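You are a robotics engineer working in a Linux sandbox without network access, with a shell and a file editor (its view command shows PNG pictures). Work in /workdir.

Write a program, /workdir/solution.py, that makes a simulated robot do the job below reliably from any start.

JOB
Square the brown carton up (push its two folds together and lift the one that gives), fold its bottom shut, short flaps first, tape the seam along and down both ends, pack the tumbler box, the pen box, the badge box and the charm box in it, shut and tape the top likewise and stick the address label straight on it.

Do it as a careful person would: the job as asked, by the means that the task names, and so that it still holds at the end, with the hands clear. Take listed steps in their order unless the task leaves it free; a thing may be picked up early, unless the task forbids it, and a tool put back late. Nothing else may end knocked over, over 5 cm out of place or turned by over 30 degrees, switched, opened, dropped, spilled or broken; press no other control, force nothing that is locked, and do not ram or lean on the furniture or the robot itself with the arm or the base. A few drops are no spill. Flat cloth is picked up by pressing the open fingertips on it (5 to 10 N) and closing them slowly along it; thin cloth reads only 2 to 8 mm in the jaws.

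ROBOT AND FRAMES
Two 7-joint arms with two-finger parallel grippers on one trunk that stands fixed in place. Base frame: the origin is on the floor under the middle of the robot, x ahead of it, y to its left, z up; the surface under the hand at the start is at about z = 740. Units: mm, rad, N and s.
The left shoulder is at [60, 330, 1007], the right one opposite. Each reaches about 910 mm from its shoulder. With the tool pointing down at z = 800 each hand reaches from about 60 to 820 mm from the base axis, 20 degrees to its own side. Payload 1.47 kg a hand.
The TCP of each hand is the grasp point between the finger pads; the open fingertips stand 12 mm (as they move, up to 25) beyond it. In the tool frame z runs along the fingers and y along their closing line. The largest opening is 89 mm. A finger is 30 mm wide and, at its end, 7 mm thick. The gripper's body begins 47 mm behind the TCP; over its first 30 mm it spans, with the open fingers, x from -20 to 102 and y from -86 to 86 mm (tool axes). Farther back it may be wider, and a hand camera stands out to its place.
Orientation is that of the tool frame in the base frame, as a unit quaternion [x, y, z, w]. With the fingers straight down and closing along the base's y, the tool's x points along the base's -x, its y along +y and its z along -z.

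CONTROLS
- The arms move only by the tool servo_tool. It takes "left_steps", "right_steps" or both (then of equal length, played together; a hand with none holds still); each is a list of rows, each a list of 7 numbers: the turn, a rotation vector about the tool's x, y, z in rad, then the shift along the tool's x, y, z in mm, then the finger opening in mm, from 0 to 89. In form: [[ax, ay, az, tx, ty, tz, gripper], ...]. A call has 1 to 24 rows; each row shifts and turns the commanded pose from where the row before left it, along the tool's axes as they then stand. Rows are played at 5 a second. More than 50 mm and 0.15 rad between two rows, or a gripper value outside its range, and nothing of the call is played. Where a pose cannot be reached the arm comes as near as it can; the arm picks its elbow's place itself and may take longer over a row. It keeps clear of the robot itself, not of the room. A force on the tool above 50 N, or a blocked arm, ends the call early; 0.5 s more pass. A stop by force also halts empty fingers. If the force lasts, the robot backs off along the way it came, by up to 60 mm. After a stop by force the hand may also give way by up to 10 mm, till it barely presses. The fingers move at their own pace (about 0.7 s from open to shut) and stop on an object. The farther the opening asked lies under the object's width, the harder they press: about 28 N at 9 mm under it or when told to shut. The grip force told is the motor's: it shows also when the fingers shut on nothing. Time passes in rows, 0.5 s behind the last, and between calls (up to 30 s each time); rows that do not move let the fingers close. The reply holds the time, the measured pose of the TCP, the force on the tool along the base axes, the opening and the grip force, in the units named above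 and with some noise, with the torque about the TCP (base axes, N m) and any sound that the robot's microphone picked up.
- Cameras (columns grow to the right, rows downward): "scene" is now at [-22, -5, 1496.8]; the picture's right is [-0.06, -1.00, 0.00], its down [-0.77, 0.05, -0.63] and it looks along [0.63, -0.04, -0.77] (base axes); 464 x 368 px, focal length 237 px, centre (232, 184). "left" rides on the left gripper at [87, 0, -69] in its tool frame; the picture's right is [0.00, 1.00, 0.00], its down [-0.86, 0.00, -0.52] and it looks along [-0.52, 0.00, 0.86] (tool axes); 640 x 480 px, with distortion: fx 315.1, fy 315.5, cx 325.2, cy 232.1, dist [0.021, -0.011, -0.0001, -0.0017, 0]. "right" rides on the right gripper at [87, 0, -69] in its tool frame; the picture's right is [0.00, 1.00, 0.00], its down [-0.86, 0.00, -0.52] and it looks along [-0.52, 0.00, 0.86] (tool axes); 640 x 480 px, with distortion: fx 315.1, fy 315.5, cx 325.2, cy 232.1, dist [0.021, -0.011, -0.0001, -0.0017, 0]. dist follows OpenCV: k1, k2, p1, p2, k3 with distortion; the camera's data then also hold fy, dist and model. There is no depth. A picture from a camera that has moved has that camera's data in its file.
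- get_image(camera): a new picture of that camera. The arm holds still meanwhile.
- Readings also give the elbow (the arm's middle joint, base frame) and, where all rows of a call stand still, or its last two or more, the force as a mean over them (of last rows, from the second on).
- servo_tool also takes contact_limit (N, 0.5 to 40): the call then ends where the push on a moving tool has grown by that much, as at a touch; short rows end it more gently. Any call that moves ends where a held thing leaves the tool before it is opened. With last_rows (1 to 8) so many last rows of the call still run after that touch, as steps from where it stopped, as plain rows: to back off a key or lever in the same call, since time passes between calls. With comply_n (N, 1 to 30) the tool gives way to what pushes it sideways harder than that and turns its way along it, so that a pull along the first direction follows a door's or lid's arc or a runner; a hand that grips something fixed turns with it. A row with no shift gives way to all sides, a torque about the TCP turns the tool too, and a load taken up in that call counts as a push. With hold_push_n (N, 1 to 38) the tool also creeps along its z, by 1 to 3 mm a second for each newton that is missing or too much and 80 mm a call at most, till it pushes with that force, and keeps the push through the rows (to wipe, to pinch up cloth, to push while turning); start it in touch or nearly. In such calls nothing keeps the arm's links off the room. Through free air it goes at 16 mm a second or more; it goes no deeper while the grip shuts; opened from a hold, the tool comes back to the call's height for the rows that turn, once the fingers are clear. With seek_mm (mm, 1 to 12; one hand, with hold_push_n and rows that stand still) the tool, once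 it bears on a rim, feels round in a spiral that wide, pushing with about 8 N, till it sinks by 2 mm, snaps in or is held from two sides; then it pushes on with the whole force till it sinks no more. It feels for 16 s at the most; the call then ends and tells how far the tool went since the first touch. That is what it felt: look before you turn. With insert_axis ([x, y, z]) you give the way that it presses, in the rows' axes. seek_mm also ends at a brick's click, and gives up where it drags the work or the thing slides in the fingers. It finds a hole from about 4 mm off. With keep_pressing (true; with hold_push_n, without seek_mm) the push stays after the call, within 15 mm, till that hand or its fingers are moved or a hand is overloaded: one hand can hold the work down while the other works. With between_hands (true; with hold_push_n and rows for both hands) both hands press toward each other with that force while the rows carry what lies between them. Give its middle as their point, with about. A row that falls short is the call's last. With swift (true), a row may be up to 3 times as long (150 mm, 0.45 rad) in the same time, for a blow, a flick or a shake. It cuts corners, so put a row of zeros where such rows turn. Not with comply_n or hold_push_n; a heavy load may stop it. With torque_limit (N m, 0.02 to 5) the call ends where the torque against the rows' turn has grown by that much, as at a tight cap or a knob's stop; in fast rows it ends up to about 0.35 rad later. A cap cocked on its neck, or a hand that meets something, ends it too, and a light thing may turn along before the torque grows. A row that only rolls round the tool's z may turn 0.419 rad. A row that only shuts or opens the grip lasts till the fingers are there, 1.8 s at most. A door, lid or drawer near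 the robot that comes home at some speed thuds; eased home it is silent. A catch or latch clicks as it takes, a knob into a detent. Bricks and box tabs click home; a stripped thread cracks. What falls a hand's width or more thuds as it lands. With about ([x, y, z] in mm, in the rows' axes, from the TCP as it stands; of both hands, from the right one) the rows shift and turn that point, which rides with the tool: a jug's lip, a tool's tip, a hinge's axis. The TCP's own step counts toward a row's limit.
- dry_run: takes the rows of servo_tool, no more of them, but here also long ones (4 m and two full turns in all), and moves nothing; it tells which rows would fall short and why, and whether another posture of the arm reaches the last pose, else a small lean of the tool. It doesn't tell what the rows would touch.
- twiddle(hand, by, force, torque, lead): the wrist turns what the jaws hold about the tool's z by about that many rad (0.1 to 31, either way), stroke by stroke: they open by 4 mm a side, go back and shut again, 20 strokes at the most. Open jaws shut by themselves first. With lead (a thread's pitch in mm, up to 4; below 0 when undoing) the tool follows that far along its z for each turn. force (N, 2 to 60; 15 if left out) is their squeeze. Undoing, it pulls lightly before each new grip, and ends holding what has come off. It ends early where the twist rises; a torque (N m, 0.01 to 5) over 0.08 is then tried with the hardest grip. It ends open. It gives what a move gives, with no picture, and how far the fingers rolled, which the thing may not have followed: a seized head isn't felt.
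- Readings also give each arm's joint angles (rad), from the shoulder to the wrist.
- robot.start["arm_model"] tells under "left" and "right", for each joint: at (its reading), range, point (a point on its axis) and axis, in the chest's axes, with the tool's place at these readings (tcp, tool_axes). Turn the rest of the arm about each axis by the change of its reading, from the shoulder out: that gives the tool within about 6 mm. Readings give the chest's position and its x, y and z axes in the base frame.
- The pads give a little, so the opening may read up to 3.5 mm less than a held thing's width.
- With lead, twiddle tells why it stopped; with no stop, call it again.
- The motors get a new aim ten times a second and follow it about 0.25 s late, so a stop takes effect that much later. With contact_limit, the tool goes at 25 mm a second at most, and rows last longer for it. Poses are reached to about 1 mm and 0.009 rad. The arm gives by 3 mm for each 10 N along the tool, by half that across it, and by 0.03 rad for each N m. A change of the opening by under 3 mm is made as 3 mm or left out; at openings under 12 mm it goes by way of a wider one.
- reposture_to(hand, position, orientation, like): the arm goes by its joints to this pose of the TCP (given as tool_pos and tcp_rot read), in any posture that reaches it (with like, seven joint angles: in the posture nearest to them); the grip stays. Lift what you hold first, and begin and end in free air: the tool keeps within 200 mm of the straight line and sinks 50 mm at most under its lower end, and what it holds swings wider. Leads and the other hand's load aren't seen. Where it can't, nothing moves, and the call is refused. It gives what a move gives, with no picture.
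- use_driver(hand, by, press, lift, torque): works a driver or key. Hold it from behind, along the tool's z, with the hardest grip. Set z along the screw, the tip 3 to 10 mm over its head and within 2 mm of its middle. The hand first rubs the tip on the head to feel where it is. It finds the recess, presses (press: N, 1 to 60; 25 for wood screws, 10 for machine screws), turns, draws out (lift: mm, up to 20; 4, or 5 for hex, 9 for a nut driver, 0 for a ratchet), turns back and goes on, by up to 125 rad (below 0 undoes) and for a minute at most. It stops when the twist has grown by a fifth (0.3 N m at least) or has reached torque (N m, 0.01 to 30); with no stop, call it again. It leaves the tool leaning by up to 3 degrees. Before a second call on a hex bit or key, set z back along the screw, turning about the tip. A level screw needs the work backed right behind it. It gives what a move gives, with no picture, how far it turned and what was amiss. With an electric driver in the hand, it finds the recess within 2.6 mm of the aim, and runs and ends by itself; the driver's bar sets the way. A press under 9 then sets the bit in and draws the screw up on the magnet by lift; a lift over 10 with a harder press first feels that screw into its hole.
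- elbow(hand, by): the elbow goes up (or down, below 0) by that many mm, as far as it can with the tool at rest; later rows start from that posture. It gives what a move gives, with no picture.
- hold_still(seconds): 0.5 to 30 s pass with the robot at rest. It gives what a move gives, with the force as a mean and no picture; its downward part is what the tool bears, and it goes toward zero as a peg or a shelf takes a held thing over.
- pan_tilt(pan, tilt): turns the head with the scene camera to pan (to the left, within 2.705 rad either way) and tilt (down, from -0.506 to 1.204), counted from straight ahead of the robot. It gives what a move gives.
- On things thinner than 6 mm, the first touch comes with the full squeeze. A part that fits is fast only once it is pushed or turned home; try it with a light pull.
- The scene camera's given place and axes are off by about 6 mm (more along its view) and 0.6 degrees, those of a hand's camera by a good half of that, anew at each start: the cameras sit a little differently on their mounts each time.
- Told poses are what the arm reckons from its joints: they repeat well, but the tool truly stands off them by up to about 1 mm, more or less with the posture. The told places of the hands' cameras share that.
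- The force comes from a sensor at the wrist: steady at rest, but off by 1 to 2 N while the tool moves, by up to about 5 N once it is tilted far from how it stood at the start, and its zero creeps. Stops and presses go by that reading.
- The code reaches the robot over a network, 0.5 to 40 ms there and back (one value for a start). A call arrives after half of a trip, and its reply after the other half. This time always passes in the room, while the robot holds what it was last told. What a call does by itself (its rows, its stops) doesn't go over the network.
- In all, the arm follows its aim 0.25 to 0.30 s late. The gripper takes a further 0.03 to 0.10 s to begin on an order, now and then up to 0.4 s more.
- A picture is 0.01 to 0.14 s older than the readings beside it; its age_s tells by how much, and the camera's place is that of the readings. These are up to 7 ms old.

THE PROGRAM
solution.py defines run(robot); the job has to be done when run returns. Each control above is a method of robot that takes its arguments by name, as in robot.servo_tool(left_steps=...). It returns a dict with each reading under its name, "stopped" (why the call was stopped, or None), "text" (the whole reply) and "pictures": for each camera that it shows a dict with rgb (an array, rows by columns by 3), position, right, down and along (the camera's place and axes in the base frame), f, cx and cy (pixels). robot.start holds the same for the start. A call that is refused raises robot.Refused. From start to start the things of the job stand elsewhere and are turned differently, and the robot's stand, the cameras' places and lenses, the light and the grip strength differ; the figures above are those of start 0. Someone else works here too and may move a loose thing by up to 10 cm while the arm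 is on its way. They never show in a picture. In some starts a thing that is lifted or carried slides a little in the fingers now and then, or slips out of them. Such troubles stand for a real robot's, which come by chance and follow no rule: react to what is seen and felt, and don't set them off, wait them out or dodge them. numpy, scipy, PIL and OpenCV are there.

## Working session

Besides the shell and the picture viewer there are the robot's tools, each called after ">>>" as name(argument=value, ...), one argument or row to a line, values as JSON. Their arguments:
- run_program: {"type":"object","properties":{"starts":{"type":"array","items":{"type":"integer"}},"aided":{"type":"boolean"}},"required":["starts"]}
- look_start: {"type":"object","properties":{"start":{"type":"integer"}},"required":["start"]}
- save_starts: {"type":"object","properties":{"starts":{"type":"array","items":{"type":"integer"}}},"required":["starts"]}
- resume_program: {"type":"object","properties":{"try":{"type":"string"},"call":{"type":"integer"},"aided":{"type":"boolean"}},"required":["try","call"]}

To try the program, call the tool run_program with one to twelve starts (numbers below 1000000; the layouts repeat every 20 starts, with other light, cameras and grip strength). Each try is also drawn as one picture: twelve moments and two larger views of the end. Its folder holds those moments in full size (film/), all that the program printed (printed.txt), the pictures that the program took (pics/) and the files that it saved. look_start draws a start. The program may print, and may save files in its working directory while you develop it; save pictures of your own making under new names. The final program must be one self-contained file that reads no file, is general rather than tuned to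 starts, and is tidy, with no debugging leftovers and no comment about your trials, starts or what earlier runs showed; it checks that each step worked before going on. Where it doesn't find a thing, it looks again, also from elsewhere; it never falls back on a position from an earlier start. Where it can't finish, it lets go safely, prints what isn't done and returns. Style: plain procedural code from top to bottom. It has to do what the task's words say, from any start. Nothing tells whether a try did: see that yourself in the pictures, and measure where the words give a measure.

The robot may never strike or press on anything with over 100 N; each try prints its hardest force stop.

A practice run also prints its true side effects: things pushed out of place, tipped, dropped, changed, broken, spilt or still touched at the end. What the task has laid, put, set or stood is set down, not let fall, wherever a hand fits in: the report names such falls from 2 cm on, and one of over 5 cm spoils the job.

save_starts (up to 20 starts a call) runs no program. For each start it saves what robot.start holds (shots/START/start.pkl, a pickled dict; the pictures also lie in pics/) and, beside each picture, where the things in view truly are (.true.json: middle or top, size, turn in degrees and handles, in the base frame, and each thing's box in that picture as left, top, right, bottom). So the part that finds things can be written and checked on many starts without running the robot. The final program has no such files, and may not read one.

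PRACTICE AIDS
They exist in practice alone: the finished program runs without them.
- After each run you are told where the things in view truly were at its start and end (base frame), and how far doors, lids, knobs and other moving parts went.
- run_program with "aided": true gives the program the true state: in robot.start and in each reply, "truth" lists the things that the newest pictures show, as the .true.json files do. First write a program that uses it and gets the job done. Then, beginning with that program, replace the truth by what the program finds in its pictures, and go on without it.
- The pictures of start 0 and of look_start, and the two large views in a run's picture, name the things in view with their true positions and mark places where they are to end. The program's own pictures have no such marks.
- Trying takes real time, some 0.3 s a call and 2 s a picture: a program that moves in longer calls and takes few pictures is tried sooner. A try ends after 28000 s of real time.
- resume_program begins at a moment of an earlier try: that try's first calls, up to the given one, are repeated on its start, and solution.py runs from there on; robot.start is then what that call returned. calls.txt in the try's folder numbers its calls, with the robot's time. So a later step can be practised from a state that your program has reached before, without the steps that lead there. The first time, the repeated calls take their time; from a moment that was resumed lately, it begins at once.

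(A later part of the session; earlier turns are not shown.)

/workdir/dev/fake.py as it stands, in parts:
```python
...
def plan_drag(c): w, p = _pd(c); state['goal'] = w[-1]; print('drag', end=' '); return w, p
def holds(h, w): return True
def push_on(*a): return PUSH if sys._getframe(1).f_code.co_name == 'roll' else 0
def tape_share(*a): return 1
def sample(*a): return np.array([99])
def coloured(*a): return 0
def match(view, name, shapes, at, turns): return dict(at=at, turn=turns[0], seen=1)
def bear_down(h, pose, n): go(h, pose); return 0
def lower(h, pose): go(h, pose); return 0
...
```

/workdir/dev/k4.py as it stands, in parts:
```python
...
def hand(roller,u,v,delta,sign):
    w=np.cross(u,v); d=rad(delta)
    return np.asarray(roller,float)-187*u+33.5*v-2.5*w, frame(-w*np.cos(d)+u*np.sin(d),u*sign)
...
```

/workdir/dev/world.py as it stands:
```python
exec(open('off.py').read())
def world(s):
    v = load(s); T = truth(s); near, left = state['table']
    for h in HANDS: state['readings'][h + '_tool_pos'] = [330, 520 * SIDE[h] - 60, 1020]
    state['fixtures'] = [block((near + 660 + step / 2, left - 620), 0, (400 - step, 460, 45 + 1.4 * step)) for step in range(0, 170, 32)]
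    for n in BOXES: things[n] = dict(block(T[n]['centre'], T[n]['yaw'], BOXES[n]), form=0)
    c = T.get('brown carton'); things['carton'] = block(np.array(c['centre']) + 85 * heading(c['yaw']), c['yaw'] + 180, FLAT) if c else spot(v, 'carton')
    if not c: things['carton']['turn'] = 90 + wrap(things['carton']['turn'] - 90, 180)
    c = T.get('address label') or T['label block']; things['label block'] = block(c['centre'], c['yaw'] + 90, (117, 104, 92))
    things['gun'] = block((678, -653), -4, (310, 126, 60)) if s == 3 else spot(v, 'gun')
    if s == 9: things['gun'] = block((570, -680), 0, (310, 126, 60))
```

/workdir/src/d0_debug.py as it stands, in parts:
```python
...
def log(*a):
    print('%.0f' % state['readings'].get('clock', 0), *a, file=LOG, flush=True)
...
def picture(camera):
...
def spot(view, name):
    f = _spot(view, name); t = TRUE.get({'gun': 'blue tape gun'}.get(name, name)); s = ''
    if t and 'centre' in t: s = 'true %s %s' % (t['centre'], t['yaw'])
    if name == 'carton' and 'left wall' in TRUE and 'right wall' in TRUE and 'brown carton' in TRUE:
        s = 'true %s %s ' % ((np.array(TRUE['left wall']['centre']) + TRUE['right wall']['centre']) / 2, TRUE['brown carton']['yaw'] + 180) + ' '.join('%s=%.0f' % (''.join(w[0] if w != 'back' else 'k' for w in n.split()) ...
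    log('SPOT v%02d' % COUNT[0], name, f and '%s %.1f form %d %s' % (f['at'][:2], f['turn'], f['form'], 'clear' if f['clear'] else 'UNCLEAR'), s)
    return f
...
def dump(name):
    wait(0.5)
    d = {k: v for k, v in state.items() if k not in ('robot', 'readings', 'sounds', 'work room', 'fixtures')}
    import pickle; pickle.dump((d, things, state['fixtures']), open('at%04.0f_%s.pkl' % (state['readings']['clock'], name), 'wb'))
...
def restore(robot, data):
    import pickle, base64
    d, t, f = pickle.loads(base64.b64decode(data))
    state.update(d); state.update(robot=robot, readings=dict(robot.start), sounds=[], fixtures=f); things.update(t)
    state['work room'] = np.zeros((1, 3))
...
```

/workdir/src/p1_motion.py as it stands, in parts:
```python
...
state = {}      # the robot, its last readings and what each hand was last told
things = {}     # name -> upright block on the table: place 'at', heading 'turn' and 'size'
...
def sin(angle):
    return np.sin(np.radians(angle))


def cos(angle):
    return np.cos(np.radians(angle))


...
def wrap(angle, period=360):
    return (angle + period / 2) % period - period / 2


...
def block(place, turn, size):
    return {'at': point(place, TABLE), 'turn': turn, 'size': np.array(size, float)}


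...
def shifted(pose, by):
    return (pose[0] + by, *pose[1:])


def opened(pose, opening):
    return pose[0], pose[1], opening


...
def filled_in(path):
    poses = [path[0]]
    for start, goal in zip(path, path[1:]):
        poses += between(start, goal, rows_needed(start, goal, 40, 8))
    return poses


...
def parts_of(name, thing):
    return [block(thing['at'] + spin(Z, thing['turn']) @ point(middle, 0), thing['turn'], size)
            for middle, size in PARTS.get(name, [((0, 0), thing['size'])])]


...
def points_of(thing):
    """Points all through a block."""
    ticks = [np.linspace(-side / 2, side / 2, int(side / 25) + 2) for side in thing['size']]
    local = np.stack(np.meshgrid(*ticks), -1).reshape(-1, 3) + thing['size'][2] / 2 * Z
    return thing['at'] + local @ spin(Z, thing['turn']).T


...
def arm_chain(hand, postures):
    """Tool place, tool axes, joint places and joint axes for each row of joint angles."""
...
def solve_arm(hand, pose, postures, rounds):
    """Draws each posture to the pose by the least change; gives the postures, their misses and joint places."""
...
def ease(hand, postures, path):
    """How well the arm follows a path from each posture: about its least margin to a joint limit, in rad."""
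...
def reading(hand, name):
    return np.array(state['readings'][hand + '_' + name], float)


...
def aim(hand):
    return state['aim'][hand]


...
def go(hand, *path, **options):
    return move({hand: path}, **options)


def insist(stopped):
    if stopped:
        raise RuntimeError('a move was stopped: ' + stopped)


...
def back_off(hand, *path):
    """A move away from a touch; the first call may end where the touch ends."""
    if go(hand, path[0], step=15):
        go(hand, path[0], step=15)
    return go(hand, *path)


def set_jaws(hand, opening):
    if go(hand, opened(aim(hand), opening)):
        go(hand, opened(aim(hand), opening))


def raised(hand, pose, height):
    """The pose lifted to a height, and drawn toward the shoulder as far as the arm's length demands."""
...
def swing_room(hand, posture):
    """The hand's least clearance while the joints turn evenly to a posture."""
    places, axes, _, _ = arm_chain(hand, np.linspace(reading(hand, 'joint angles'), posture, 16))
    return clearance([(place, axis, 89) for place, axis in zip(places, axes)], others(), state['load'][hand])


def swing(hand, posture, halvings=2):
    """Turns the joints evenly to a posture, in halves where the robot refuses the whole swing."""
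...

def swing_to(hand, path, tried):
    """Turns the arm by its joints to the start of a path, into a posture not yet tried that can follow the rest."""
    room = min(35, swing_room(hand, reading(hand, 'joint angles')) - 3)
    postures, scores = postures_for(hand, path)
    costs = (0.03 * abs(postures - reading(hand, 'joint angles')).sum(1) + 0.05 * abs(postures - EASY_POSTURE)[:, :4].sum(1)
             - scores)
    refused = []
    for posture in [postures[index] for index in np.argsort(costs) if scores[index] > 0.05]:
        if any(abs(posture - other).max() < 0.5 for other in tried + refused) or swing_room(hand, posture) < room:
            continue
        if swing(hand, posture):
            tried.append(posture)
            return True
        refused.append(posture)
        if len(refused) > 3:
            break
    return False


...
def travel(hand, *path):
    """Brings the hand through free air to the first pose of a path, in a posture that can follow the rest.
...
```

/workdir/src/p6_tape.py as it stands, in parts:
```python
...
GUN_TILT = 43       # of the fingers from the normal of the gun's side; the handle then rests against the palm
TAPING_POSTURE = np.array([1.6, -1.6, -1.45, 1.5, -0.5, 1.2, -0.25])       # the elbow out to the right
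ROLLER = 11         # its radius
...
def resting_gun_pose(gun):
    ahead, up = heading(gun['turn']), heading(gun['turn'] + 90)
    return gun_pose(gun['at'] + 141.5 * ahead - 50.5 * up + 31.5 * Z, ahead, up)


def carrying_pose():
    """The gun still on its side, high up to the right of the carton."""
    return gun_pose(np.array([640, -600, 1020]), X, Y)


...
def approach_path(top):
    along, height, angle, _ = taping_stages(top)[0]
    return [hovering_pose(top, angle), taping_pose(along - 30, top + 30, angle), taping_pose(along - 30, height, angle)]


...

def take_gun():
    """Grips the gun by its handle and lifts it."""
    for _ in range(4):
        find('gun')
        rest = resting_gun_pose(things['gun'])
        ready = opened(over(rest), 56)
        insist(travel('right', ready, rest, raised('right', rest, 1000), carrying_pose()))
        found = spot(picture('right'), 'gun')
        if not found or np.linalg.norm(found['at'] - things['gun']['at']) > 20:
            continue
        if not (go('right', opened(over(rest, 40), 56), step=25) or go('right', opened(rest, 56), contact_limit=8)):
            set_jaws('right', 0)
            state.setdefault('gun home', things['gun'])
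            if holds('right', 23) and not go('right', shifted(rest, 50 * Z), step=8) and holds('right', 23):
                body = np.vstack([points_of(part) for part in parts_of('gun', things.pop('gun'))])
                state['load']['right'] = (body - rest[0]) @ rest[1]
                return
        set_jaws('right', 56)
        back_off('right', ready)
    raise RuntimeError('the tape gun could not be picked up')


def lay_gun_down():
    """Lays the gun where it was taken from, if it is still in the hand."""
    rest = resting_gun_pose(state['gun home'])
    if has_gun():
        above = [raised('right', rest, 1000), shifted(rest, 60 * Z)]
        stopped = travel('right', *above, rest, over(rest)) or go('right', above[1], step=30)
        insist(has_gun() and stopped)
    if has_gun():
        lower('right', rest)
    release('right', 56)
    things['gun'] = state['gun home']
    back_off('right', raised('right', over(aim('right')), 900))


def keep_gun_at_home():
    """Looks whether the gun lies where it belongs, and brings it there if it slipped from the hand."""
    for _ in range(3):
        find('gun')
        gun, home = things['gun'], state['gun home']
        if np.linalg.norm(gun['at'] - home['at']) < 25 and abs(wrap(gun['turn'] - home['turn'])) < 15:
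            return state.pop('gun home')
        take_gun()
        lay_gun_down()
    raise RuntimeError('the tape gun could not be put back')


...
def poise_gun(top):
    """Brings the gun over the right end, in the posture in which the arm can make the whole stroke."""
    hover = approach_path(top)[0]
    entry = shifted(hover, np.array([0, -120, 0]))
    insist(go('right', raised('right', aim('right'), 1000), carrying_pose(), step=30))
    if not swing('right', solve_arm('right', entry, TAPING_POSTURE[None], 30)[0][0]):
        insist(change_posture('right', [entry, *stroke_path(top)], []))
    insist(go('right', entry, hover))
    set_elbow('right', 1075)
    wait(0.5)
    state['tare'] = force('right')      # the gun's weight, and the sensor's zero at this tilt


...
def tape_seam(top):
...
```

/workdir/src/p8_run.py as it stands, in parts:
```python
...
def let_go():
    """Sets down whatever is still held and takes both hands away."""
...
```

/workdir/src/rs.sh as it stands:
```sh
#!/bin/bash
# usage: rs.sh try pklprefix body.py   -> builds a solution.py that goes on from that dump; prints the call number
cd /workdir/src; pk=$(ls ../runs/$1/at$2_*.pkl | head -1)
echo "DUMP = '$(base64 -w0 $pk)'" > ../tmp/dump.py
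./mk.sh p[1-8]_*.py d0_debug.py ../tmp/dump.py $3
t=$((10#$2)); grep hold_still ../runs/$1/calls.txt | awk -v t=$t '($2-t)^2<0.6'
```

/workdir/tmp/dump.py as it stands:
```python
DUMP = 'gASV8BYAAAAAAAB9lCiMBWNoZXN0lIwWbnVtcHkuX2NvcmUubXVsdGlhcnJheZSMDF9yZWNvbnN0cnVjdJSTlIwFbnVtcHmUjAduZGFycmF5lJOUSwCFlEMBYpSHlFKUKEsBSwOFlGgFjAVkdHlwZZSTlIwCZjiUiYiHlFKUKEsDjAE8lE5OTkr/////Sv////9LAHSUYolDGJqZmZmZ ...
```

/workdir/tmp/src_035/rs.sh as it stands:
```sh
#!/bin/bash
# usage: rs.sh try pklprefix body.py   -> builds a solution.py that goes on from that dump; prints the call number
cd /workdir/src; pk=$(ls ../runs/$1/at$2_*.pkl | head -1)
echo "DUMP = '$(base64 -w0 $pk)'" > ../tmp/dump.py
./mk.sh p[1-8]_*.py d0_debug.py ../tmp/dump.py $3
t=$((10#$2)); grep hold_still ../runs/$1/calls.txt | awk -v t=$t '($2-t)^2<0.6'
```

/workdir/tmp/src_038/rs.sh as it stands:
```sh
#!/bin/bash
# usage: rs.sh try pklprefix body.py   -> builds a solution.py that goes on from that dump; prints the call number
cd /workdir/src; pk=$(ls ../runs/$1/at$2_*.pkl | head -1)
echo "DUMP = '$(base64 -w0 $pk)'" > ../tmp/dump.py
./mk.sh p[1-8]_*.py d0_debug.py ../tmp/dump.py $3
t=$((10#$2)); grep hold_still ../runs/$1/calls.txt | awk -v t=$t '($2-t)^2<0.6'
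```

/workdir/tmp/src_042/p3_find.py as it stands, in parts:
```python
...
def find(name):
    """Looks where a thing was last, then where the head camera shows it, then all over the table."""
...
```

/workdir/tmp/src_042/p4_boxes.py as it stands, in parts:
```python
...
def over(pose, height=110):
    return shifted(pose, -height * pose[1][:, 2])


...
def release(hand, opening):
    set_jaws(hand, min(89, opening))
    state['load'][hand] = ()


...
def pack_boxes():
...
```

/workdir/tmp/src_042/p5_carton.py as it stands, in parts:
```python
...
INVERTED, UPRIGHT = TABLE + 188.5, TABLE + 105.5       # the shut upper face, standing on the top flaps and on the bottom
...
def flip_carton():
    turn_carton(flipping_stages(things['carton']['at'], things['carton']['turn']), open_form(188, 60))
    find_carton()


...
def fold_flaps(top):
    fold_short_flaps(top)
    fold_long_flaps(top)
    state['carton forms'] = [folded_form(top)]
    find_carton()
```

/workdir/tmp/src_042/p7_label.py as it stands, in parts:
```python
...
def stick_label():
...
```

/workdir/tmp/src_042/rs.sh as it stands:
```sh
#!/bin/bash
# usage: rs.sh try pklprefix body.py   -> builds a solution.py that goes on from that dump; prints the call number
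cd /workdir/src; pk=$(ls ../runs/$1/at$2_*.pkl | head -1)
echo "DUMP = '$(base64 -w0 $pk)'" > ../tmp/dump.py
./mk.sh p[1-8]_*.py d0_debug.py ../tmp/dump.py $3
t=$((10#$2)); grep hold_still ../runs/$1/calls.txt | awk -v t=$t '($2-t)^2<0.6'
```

```bash
cd /workdir; cat > dev/h9.py <<'EOF'
exec(open('world.py').read())
np.set_printoptions(precision=2)
def trace(q, path):
    Q=[];J=[];M=[]
    for pose in filled_in(path):
        q, miss, j = solve_arm('right', pose, q, 3); Q.append(q); J.append(j); M.append(miss)
    return np.array(Q),np.array(J),np.array(M)
G=np.array([[-0.2,-0.2,-0.45,2.4,0.5,0.6,2.1]])
for s in range(20):
    world(s); low,high=state['model']['right']['range'].T; g=things.pop('gun'); rest=resting_gun_pose(g); ready=opened(over(rest),56)
    path=[carrying_pose(), raised('right',ready,1000), ready, rest, raised('right',rest,1000), carrying_pose()]
    q,miss,j=solve_arm('right',path[0],G,30); Q,J,M=trace(q,path); mar=np.minimum(Q[:,0]-low,high-Q[:,0]).min(0)
    k=np.argmin(J[:,0,5,2])
    print(s,g['at'][:2].round(),round(wrap(g['turn'])),'margin %.2f J%d j6 %.2f miss %.0f jump %.2f'%(mar.min(),mar.argmin()+1,Q[:,0,5].min(),M.max(),abs(np.diff(Q[:,0],axis=0)).max()),Q[k,0],Q[-1,0],'ease %.2f'%ease('right',q,path)[0])
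print(q)
things['carton']=block((510,-220),120,(247,177,188))
for top in (INVERTED,UPRIGHT):
    entry=shifted(approach_path(top)[0],np.array([0,-120,0])); t=solve_arm('right',entry,TAPING_POSTURE[None],30)[0]
    p,a,_,_=arm_chain('right',np.linspace(q[0],t[0],9))
    for pp,aa in zip(p,a):
        ahead=aa@[-cos(43),0,sin(43)]; side=aa@[-sin(43),0,-cos(43)]; print(pp.round(),'roller',(pp+187*ahead).round(),'side z %.2f'%side[2])
EOF
cd dev; python3 h9.py
```

```text
0 [ 466. -575.] 12 margin 0.53 J4 j6 0.11 miss 10 jump 0.46 [ 1.2  -0.64 -1.98  2.48  1.14  0.11  0.84] [-0.12 -0.48 -0.5   2.56  0.49  0.43  2.11] ease -0.20
1 [ 620. -541.] 14 margin 0.59 J4 j6 0.41 miss 0 jump 0.22 [ 0.06  0.61 -0.65  2.1   1.8   0.79  0.93] [-0.03 -0.51 -0.59  2.57  0.39  0.41  2.19] ease 0.50
2 [ 545. -504.] -3 margin 0.29 J4 j6 -0.65 miss 0 jump 0.47 [ 1.5  -0.96 -1.92  2.62  0.56 -0.65  1.7 ] [-0.12 -0.48 -0.5   2.56  0.49  0.43  2.11] ease 0.29
3 [ 678. -653.] -4 margin 0.59 J4 j6 0.39 miss 0 jump 0.17 [-0.16  0.76 -0.47  1.78  1.81  0.55  1.19] [-0.06 -0.5  -0.56  2.56  0.42  0.42  2.16] ease 0.50
4 [ 562. -637.] 13 margin 0.59 J4 j6 0.41 miss 0 jump 0.23 [-0.13  0.67 -0.73  2.05  1.69  0.96  0.89] [-0.03 -0.51 -0.58  2.57  0.39  0.41  2.18] ease 0.50
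5 [ 482. -451.] 35 margin 0.58 J4 j6 0.42 miss 0 jump 0.40 [ 0.34  0.46 -1.01  2.47  1.6   1.06  0.6 ] [-0.08 -0.49 -0.54  2.56  0.45  0.42  2.14] ease 0.50
6 [ 602. -497.] -12 margin 0.29 J7 j6 -0.68 miss 0 jump 0.83 [ 2.   -0.73 -2.27  2.5   0.41 -0.68  2.29] [ 0.07 -0.55 -0.69  2.57  0.24  0.39  2.29] ease 0.07
7 [ 589. -593.] 8 margin 0.59 J4 j6 0.41 miss 0 jump 0.26 [ 0.01  0.61 -0.71  2.13  1.82  0.81  0.92] [-0.01 -0.51 -0.61  2.57  0.36  0.41  2.2 ] ease 0.50
8 [ 529. -493.] 13 margin 0.43 J4 j6 -0.09 miss 1 jump 0.47 [ 1.59 -0.59 -2.07  2.35  1.94  0.07  0.3 ] [-0.07 -0.49 -0.54  2.56  0.44  0.42  2.15] ease 0.43
9 [ 570. -680.] 0 margin 0.59 J4 j6 0.41 miss 0 jump 0.24 [-0.16  0.67 -0.68  2.03  1.81  0.81  0.98] [-0.03 -0.51 -0.59  2.57  0.39  0.41  2.19] ease 0.50
10 [ 571. -495.] 22 margin 0.59 J4 j6 0.41 miss 0 jump 0.22 [ 0.19  0.53 -0.77  2.27  1.77  0.87  0.8 ] [-0.03 -0.51 -0.58  2.57  0.39  0.41  2.18] ease 0.50
11 [ 431. -592.] 10 margin 0.49 J4 j6 0.09 miss 0 jump 0.38 [ 1.   -0.68 -1.91  2.55  0.96  0.09  0.94] [-0.17 -0.47 -0.45  2.55  0.54  0.44  2.07] ease 0.49
12 [ 587. -643.] 6 margin 0.59 J4 j6 0.41 miss 0 jump 0.23 [-0.11  0.66 -0.68  2.03  1.78  0.83  0.96] [-0.03 -0.51 -0.59  2.57  0.39  0.41  2.18] ease 0.50
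13 [ 570. -653.] 4 margin 0.59 J4 j6 0.41 miss 0 jump 0.22 [-0.11  0.65 -0.7   2.07  1.8   0.84  0.95] [-0.03 -0.51 -0.59  2.57  0.39  0.41  2.19] ease 0.50
14 [ 639. -568.] 11 margin 0.59 J4 j6 0.41 miss 0 jump 0.21 [-0.02  0.65 -0.59  2.    1.79  0.75  0.99] [-0.03 -0.51 -0.59  2.57  0.39  0.41  2.18] ease 0.50
15 [ 456. -513.] 12 margin 0.29 J4 j6 -0.22 miss 0 jump 0.37 [ 1.03 -0.88 -1.76  2.7   0.89 -0.22  1.04] [-0.19 -0.46 -0.43  2.55  0.56  0.45  2.06] ease 0.29
16 [ 596. -611.] 21 margin 0.59 J4 j6 0.41 miss 0 jump 0.31 [-0.12  0.73 -0.71  1.94  1.63  1.02  0.9 ] [-0.01 -0.51 -0.61  2.57  0.36  0.41  2.2 ] ease 0.50
17 [ 507. -659.] -11 margin 0.53 J4 j6 -0.54 miss 61 jump 0.63 [ 1.22 -1.12 -1.81  2.35  1.02 -0.54  1.05] [-0.01 -0.51 -0.61  2.57  0.36  0.41  2.21] ease -5.00
18 [ 682. -504.] 31 margin 0.59 J4 j6 0.41 miss 0 jump 0.22 [-0.02  0.77 -0.57  1.8   1.58  0.94  0.99] [-0.03 -0.51 -0.59  2.57  0.39  0.41  2.19] ease 0.50
19 [ 708. -627.] 36 margin 0.59 J4 j6 0.40 miss 0 jump 0.32 [-0.32  1.08 -0.61  1.24  1.45  1.21  1.12] [ 0.   -0.52 -0.62  2.57  0.34  0.4   2.22] ease 0.50
[[-0.19 -0.46 -0.43  2.55  0.56  0.45  2.06]]
[ 453. -566. 1021.] roller [ 640. -566. 1021.] side z 1.00
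[ 489. -520. 1114.] roller [ 659. -444. 1131.] side z 0.96
[ 498. -480. 1197.] roller [ 627. -346. 1213.] side z 0.85
[ 492. -459. 1263.] roller [ 571. -290. 1265.] side z 0.68
[ 484. -458. 1305.] roller [ 518. -275. 1284.] side z 0.49
[ 487. -472. 1320.] roller [ 484. -291. 1273.] side z 0.31
[ 508. -490. 1305.] roller [ 477. -320. 1233.] side z 0.16
[ 546. -499. 1260.] roller [ 492. -347. 1166.] side z 0.05
[ 594. -488. 1188.] roller [ 520. -359. 1075.] side z 0.00
[ 453. -566. 1021.] roller [ 640. -566. 1021.] side z 1.00
[ 482. -526. 1108.] roller [ 653. -452. 1124.] side z 0.96
[ 488. -494. 1183.] roller [ 620. -362. 1199.] side z 0.85
[ 482. -479. 1239.] roller [ 567. -312. 1241.] side z 0.68
[ 477. -482. 1271.] roller [ 518. -300. 1250.] side z 0.48
[ 485. -496. 1274.] roller [ 488. -315. 1228.] side z 0.30
[ 509. -510. 1247.] roller [ 483. -339. 1176.] side z 0.16
[ 549. -511. 1189.] roller [ 498. -358. 1096.] side z 0.05
[ 594. -488. 1105.] roller [ 520. -359.  992.] side z 0.00
```

```bash
cd /workdir/dev; sed -e "s/ready=opened(over(rest),56)/ready=opened(shifted(rest,130*Z),56)/" -e '/^print(q)/,$d' h9.py > h10.py; python3 h10.py | awk '$1==0||$1==2||$1==5||$1==6||$1==8||$1==11||$1==15||$1==17||$1==19'; echo; sed -i "s/G=np.array.*/G=np.array([[-0.6,-0.3,0.1,2.4,0.9,0.7,1.7]])/" h10.py; python3 h10.py | awk '$1==0||$1==2||$1==5||$1==6||$1==8||$1==11||$1==15||$1==17||$1==19'
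```

```text
0 [ 466. -575.] 12 margin 0.60 J4 j6 0.43 miss 0 jump 0.34 [ 0.12  0.48 -0.98  2.44  1.75  0.98  0.69] [-0.12 -0.48 -0.5   2.56  0.49  0.43  2.11] ease 0.50
2 [ 545. -504.] -3 margin 0.55 J4 j6 0.04 miss 0 jump 0.55 [ 0.48  0.44 -0.9   2.46  2.24  0.61  0.81] [-0.13 -0.48 -0.49  2.56  0.5   0.43  2.1 ] ease 0.35
5 [ 482. -451.] 35 margin 0.60 J4 j6 0.43 miss 0 jump 0.26 [ 0.23  0.4  -0.89  2.47  1.57  0.99  0.6 ] [-0.11 -0.48 -0.51  2.56  0.49  0.43  2.11] ease 0.50
6 [ 602. -497.] -12 margin 0.45 J7 j6 -0.01 miss 0 jump 0.72 [ 0.22  0.45 -0.51  2.25  2.52  0.33  0.71] [-0.14 -0.47 -0.48  2.56  0.51  0.44  2.09] ease 0.18
8 [ 529. -493.] 13 margin 0.60 J4 j6 0.34 miss 0 jump 0.33 [ 0.28  0.4  -0.82  2.45  1.93  0.76  0.73] [-0.11 -0.48 -0.51  2.56  0.48  0.43  2.12] ease 0.50
11 [ 431. -592.] 10 margin 0.57 J4 j6 0.44 miss 25 jump 0.47 [ 0.12  0.5  -1.08  2.49  1.73  1.04  0.66] [-0.17 -0.47 -0.45  2.55  0.54  0.44  2.07] ease -1.70
15 [ 456. -513.] 12 margin 0.43 J4 j6 0.09 miss 0 jump 0.40 [ 1.19 -0.58 -1.87  2.55  1.72  0.09  0.38] [-0.21 -0.46 -0.41  2.55  0.58  0.45  2.05] ease 0.43
17 [ 507. -659.] -11 margin 0.60 J4 j6 0.32 miss 0 jump 0.32 [-0.05  0.49 -0.73  2.3   2.03  0.66  0.86] [-0.1  -0.48 -0.52  2.56  0.47  0.43  2.12] ease 0.50
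19 [ 708. -627.] 36 margin 0.59 J4 j6 0.41 miss 0 jump 0.28 [-0.35  1.07 -0.55  1.24  1.41  1.19  1.12] [-0.03 -0.51 -0.58  2.57  0.39  0.41  2.18] ease 0.50

0 [ 466. -575.] 12 margin 0.64 J4 j6 0.58 miss 0 jump 0.18 [-0.66  0.29 -0.17  2.43  1.61  0.67  0.65] [-0.66 -0.41  0.    2.52  0.87  0.58  1.84] ease 0.50
2 [ 545. -504.] -3 margin 0.61 J4 j6 0.22 miss 0 jump 0.31 [-0.48  0.29  0.04  2.4   2.34  0.36  0.47] [-0.68 -0.41  0.01  2.52  0.88  0.58  1.84] ease 0.50
5 [ 482. -451.] 35 margin 0.64 J4 j6 0.58 miss 0 jump 0.14 [-0.55  0.25 -0.09  2.47  1.43  0.73  0.62] [-0.68 -0.41  0.02  2.52  0.88  0.58  1.83] ease 0.50
6 [ 602. -497.] -12 margin 0.34 J5 j6 -0.03 miss 0 jump 0.69 [-0.25  0.4  -0.07  2.2   2.71  0.23  0.36] [-0.81 -0.41  0.13  2.51  0.94  0.62  1.79] ease 0.21
8 [ 529. -493.] 13 margin 0.64 J4 j6 0.47 miss 0 jump 0.19 [-0.53  0.28  0.    2.43  1.88  0.51  0.62] [-0.68 -0.41  0.01  2.51  0.88  0.58  1.84] ease 0.50
11 [ 431. -592.] 10 margin 0.61 J4 j6 0.58 miss 0 jump 0.16 [-0.69  0.26 -0.24  2.48  1.59  0.7   0.63] [-0.67 -0.41  0.    2.52  0.87  0.58  1.84] ease 0.50
15 [ 456. -513.] 12 margin 0.48 J4 j6 0.56 miss 0 jump 0.20 [-0.54  0.17 -0.17  2.59  1.79  0.61  0.56] [-0.66 -0.41 -0.    2.52  0.87  0.58  1.84] ease 0.48
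17 [ 507. -659.] -11 margin 0.65 J4 j6 0.35 miss 0 jump 0.21 [-0.71  0.39 -0.04  2.26  2.01  0.41  0.69] [-0.7  -0.41  0.04  2.51  0.89  0.59  1.83] ease 0.50
19 [ 708. -627.] 36 margin 0.64 J4 j6 0.58 miss 0 jump 0.28 [-0.71  0.98  0.06  1.27  0.92  0.9   1.23] [-0.67 -0.41  0.01  2.52  0.88  0.58  1.84] ease 0.50
```

```bash
cd /workdir; python3 - <<'EOF'
p='src/p6_tape.py'; s=open(p).read()
s=s.replace('''TAPING_POSTURE =''','''GRIPPING_POSTURE = np.array([-0.6, -0.3, 0.1, 2.4, 0.9, 0.7, 1.7])
TAPING_POSTURE =''')
a=s.index("def take_gun"); b=s.index("def keep_gun_at_home")
s=s[:a]+'''def take_gun():
    """Grips the gun by its handle, coming down behind the roll, and lifts it."""
    for _ in range(4):
        find('gun')
        rest = opened(resting_gun_pose(things['gun']), 56)
        ready = shifted(over(rest, 20), 125 * Z)
        swing_like('right', carrying_pose(), GRIPPING_POSTURE)
        insist(travel('right', ready, rest, raised('right', rest, 1000), carrying_pose()))
        found = spot(picture('right'), 'gun')
        if not found or np.linalg.norm(found['at'] - things['gun']['at']) > 20:
            continue
        if not (go('right', shifted(ready, -85 * Z), step=25) or go('right', over(rest, 20), rest, contact_limit=8)):
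            set_jaws('right', 0)
            state.setdefault('gun home', things['gun'])
            if holds('right', 23) and not go('right', shifted(aim('right'), 50 * Z), step=8) and holds('right', 23):
                body = np.vstack([points_of(part) for part in parts_of('gun', things.pop('gun'))])
                state['load']['right'] = (body - rest[0]) @ rest[1]
                return
        set_jaws('right', 56)
        back_off('right', over(aim('right'), 20), ready)
    raise RuntimeError('the tape gun could not be picked up')


def lay_gun_down():
    """Lays the gun where it was taken from, if it is still in the hand."""
    rest = resting_gun_pose(state['gun home'])
    if has_gun():
        swing_like('right', carrying_pose(), GRIPPING_POSTURE)
        above = [raised('right', rest, 1000), shifted(rest, 60 * Z)]
        stopped = travel('right', *above, rest) or go('right', above[1], step=30)
        insist(has_gun() and stopped)
    if has_gun():
        lower('right', rest)
    release('right', 56)
    things['gun'] = state['gun home']
    back_off('right', over(aim('right'), 20), raised('right', over(aim('right'), 20), 950))


'''+s[b:]
s=s.replace('''    if not swing('right', solve_arm('right', entry, TAPING_POSTURE[None], 30)[0][0]):''','''    if not swing_like('right', entry, TAPING_POSTURE):''')
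open(p,'w').write(s)
p='src/p1_motion.py'; s=open(p).read()
s=s.replace('''def swing_to(hand''','''def swing_like(hand, pose, posture):
    """Turns the arm by its joints to a pose, in about the given posture, if there is room for that."""
    posture = solve_arm(hand, pose, posture[None], 30)[0][0]
    return swing_room(hand, posture) > 25 and swing(hand, posture)


def swing_to(hand''')
open(p,'w').write(s)
p='src/d0_debug.py'; s=open(p).read()
s+='''_swing_like = swing_like
def swing_like(hand, pose, posture):
    q = reading(hand, 'joint angles'); r = _swing_like(hand, pose, posture); log('SWING', hand, q, reading(hand, 'joint angles'), r); return r
'''
open(p,'w').write(s)
p='dev/fake.py'; s=open(p).read()
s=s.replace("def holds(h, w): return True","""def holds(h, w): return True
def has_gun(): return True
_sl = swing_like
def swing_like(*a):
    r = _sl(*a)
    if not r: print('[no room for swing_like<%s]' % sys._getframe(1).f_code.co_name, end=' ')
    return r""")
open(p,'w').write(s)
EOF
cat > dev/b1.py <<'EOF'
def run(robot):
    restore(robot, DUMP)
    try:
        tape_seam(INVERTED)
    except Exception as e: log(traceback.format_exc())
    let_go()
EOF
dev/all.sh | sed 's/P[lr] //g; s/[lr]:[a-z]* //g'
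```

```text
0: OK
1: drag OK
2: [no room for swing_like<take_gun] OK
3: drag OK
4: OK
5: drag OK
6: [travel<fold_long_flaps<fold_flaps: right fell short] OK
7: OK
8: [back_off<tape_seam<run: left fell short] [back_off<tape_seam<run: left fell short] [back_off<tape_seam<run: left fell short] [no room for swing_like<take_gun] OK
9: OK
10: OK
11: OK
12: [cp<cp<traveleft fell short] OK
13: OK
14: drag [cp<cp<traveright fell short] OK
15: drag OK
16: OK
17: [cp<cp<traveleft fell short] OK
18: drag [travel<fold_long_flaps<fold_flaps: right fell short] OK
19: [cp<cp<traveright fell short] OK
```

```bash
cd /workdir/dev; python3 - <<'EOF'
s=open('fake.py').read()
s=s.replace("print('[no room for swing_like<%s]' % sys._getframe(1).f_code.co_name, end=' ')","print('[no room for swing_like<%s]' % sys._getframe(1).f_code.co_name, reading('right', 'joint angles'), aim('right')[0], swing_room('right', solve_arm('right', a[1], a[2][None], 30)[0][0]), things['carton']['size'], end=' ')")
open('fake.py','w').write(s)
EOF
python3 fake.py 2 8 | sed 's/P[lr] //g; s/[lr]:[a-z]* //g'
```

```text
2: [no room for swing_like<take_gun] [ 1.3  1.  -2.1  2.3  1.1  1.3 -0.8] [ 496.6 -486.7 1031.6] 3.972344190633465 [247.  177.  105.5] The carton is packed, taped and labelled.
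   sim 900 cpu 18
8: [back_off<tape_seam<run: the left arm fell short] [back_off<tape_seam<run: the left arm fell short] [back_off<tape_seam<run: the left arm fell short] [no room for swing_like<take_gun] [ 1.4  1.1 -2.1  2.3  1.1  1.3 -0.8] [ 480.7 -476.6 1031.6] -3.303668188140044 [247.  177.  105.5] The carton is packed, taped and labelled.
   sim 870 cpu 18
```

```bash
cd /workdir; python3 - <<'EOF'
p='src/p1_motion.py'; s=open(p).read()
s=s.replace('''    """Turns the arm by its joints to a pose, in about the given posture, if there is room for that."""
    posture = solve_arm(hand, pose, posture[None], 30)[0][0]
    return swing_room(hand, posture) > 25 and swing(hand, posture)
''','''    """Turns the arm by its joints to a pose or above it, in about the given posture, if there is room for that."""
    goals = [solve_arm(hand, shifted(pose, height * Z), posture[None], 30)[0][0] for height in (0, 100, 200)]
    return any(swing_room(hand, goal) > 25 and swing(hand, goal) for goal in goals)
''')
open(p,'w').write(s)
EOF
cd dev; python3 fake.py 2 8 | sed 's/P[lr] //g; s/[lr]:[a-z]* //g'; cat > b1.py <<'EOF'
def run(robot):
    restore(robot, DUMP)
    try:
        tape_seam(INVERTED)
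    except Exception as e: log(traceback.format_exc())
    dump('end')
EOF
cd ../src; ./rs.sh 042_start2 0245 ../dev/b1.py
```

```text
2: The carton is packed, taped and labelled.
   sim 901 cpu 18
8: [back_off<tape_seam<run: the left arm fell short] [back_off<tape_seam<run: the left arm fell short] [back_off<tape_seam<run: the left arm fell short] The carton is packed, taped and labelled.
   sim 872 cpu 18
undefined Spy line 1728
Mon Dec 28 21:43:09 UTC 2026
102 245.1 s hold_still
```

```bash
cd /workdir; cat > dev/b1.py <<'EOF'
_is_taped = is_taped
def is_taped(top):
    if not _is_taped(top): raise RuntimeError('not taped')
    return True
def run(robot):
    restore(robot, DUMP)
    try:
        tape_seam(INVERTED); flip_carton(); pack_boxes(); fold_flaps(UPRIGHT); tape_seam(UPRIGHT); stick_label(); let_go()
    except Exception as e: log(traceback.format_exc())
EOF
cd src; ./rs.sh 042_start2 0245 ../dev/b1.py
```

```text
undefined Spy line 1728
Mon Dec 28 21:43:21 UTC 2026
102 245.1 s hold_still
```

>>> resume_program(
  try="042_start2",
  call=102,
  aided=true,
)

```text
start 2: the program ran to its end; ended at 562 s after 171 calls; force stops 0; side effects: none; picture: runs/043_start2/film.png
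truly, at the start (base frame, mm): brown carton middle [377.0, -146.0, 742.0], turned -80.0 degrees; tumbler box middle [634.0, 247.0, 768.0], turned 172.0 degrees; brown carton inside top [334.0, -154.0, 828.0], turned -80.0 degrees; pen box middle [684.0, 108.0, 752.0], turned 92.0 degrees; badge box middle [381.0, 69.0, 755.0], turned -114.0 degrees; charm box middle [569.0, -4.0, 752.0], turned -94.0 degrees; address label middle [569.0, 124.0, 830.0], turned -101.0 degrees; label block middle [569.0, 124.0, 785.0], turned -101.0 degrees; brown carton back wall middle [407.0, -313.0, 752.0], turned to 178.0 degrees (shut 90.0, open 0.0); brown carton left wall middle [371.0, -112.0, 749.0], turned to 2.0 degrees (shut 90.0, open 0.0); brown carton left top flap middle [460.0, -96.0, 749.0], turned to 0.0 degrees (shut 90.0, open 0.0); brown carton back top flap middle [499.0, -297.0, 752.0], turned to 0.0 degrees (shut 90.0, open 0.0); brown carton front top flap middle [470.0, -130.0, 742.0], turned to 0.0 degrees (shut 90.0, open 0.0); brown carton back bottom flap middle [314.0, -330.0, 752.0], turned to 0.0 degrees (shut 90.0, open 0.0); brown carton front bottom flap middle [285.0, -162.0, 742.0], turned to 0.0 degrees (shut 90.0, open 0.0); brown carton left bottom flap middle [283.0, -127.0, 749.0], turned to 0.0 degrees (shut 90.0, open 0.0)
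truly, at the end (base frame, mm): brown carton middle [540.0, -157.0, 792.0], turned -58.0 degrees; tumbler box middle [634.0, 247.0, 768.0], turned 172.0 degrees; brown carton inside top [466.0, -202.0, 748.0], turned -58.0 degrees; pen box middle [684.0, 108.0, 752.0], turned 92.0 degrees; badge box middle [381.0, 69.0, 755.0], turned -114.0 degrees; charm box middle [569.0, -4.0, 752.0], turned -94.0 degrees; address label middle [569.0, 124.0, 830.0], turned -101.0 degrees; brown carton back top flap middle [393.0, -248.0, 886.0], turned to 1.4 degrees (shut 90.0, open 0.0); brown carton left top flap middle [402.0, -99.0, 882.0], turned to -0.0 degrees (shut 90.0, open 0.0); brown carton front top flap middle [540.0, -157.0, 886.0], turned to 0.2 degrees (shut 90.0, open 0.0); brown carton right top flap middle [530.0, -307.0, 882.0], turned to 0.0 degrees (shut 90.0, open 0.0); brown carton left wall middle [402.0, -99.0, 792.0], turned to 89.7 degrees (shut 90.0, open 0.0); brown carton back wall middle [392.0, -248.0, 792.0], turned to 90.3 degrees (shut 90.0, open 0.0); brown carton right wall middle [529.0, -307.0, 792.0], turned to 89.7 degrees (shut 90.0, open 0.0); brown carton left bottom flap middle [425.0, -136.0, 746.0], turned to 89.9 degrees (shut 90.0, open 0.0); brown carton back bottom flap middle [429.0, -226.0, 742.0], turned to 90.2 degrees (shut 90.0, open 0.0)
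truly, parts that move: brown carton back wall turns from 90 (shut) to 0 (open) degrees: 178 at the start, 49.3 to 178 on the way, 90.3 at the end; brown carton left wall turns from 90 (shut) to 0 (open) degrees: 2 at the start, 2 to 130.7 on the way, 89.7 at the end; brown carton left top flap turns from 90 (shut) to 0 (open) degrees: 0 at the start, 0 to 0 on the way, -0 at the end; brown carton back top flap turns from 90 (shut) to 0 (open) degrees: 0 at the start, -0.3 to 2.5 on the way, 1.4 at the end; brown carton front top flap turns from 90 (shut) to 0 (open) degrees: 0 at the start, 0 to 1.3 on the way, 0.2 at the end; brown carton back bottom flap turns from 90 (shut) to 0 (open) degrees: 0 at the start, 0 to 90.3 on the way, 90.2 at the end; brown carton front bottom flap turns from 90 (shut) to 0 (open) degrees: 0 at the start, 0 to 90.3 on the way, 90.1 at the end; brown carton left bottom flap turns from 90 (shut) to 0 (open) degrees: 0 at the start, 0 to 106.7 on the way, 89.9 at the end
```

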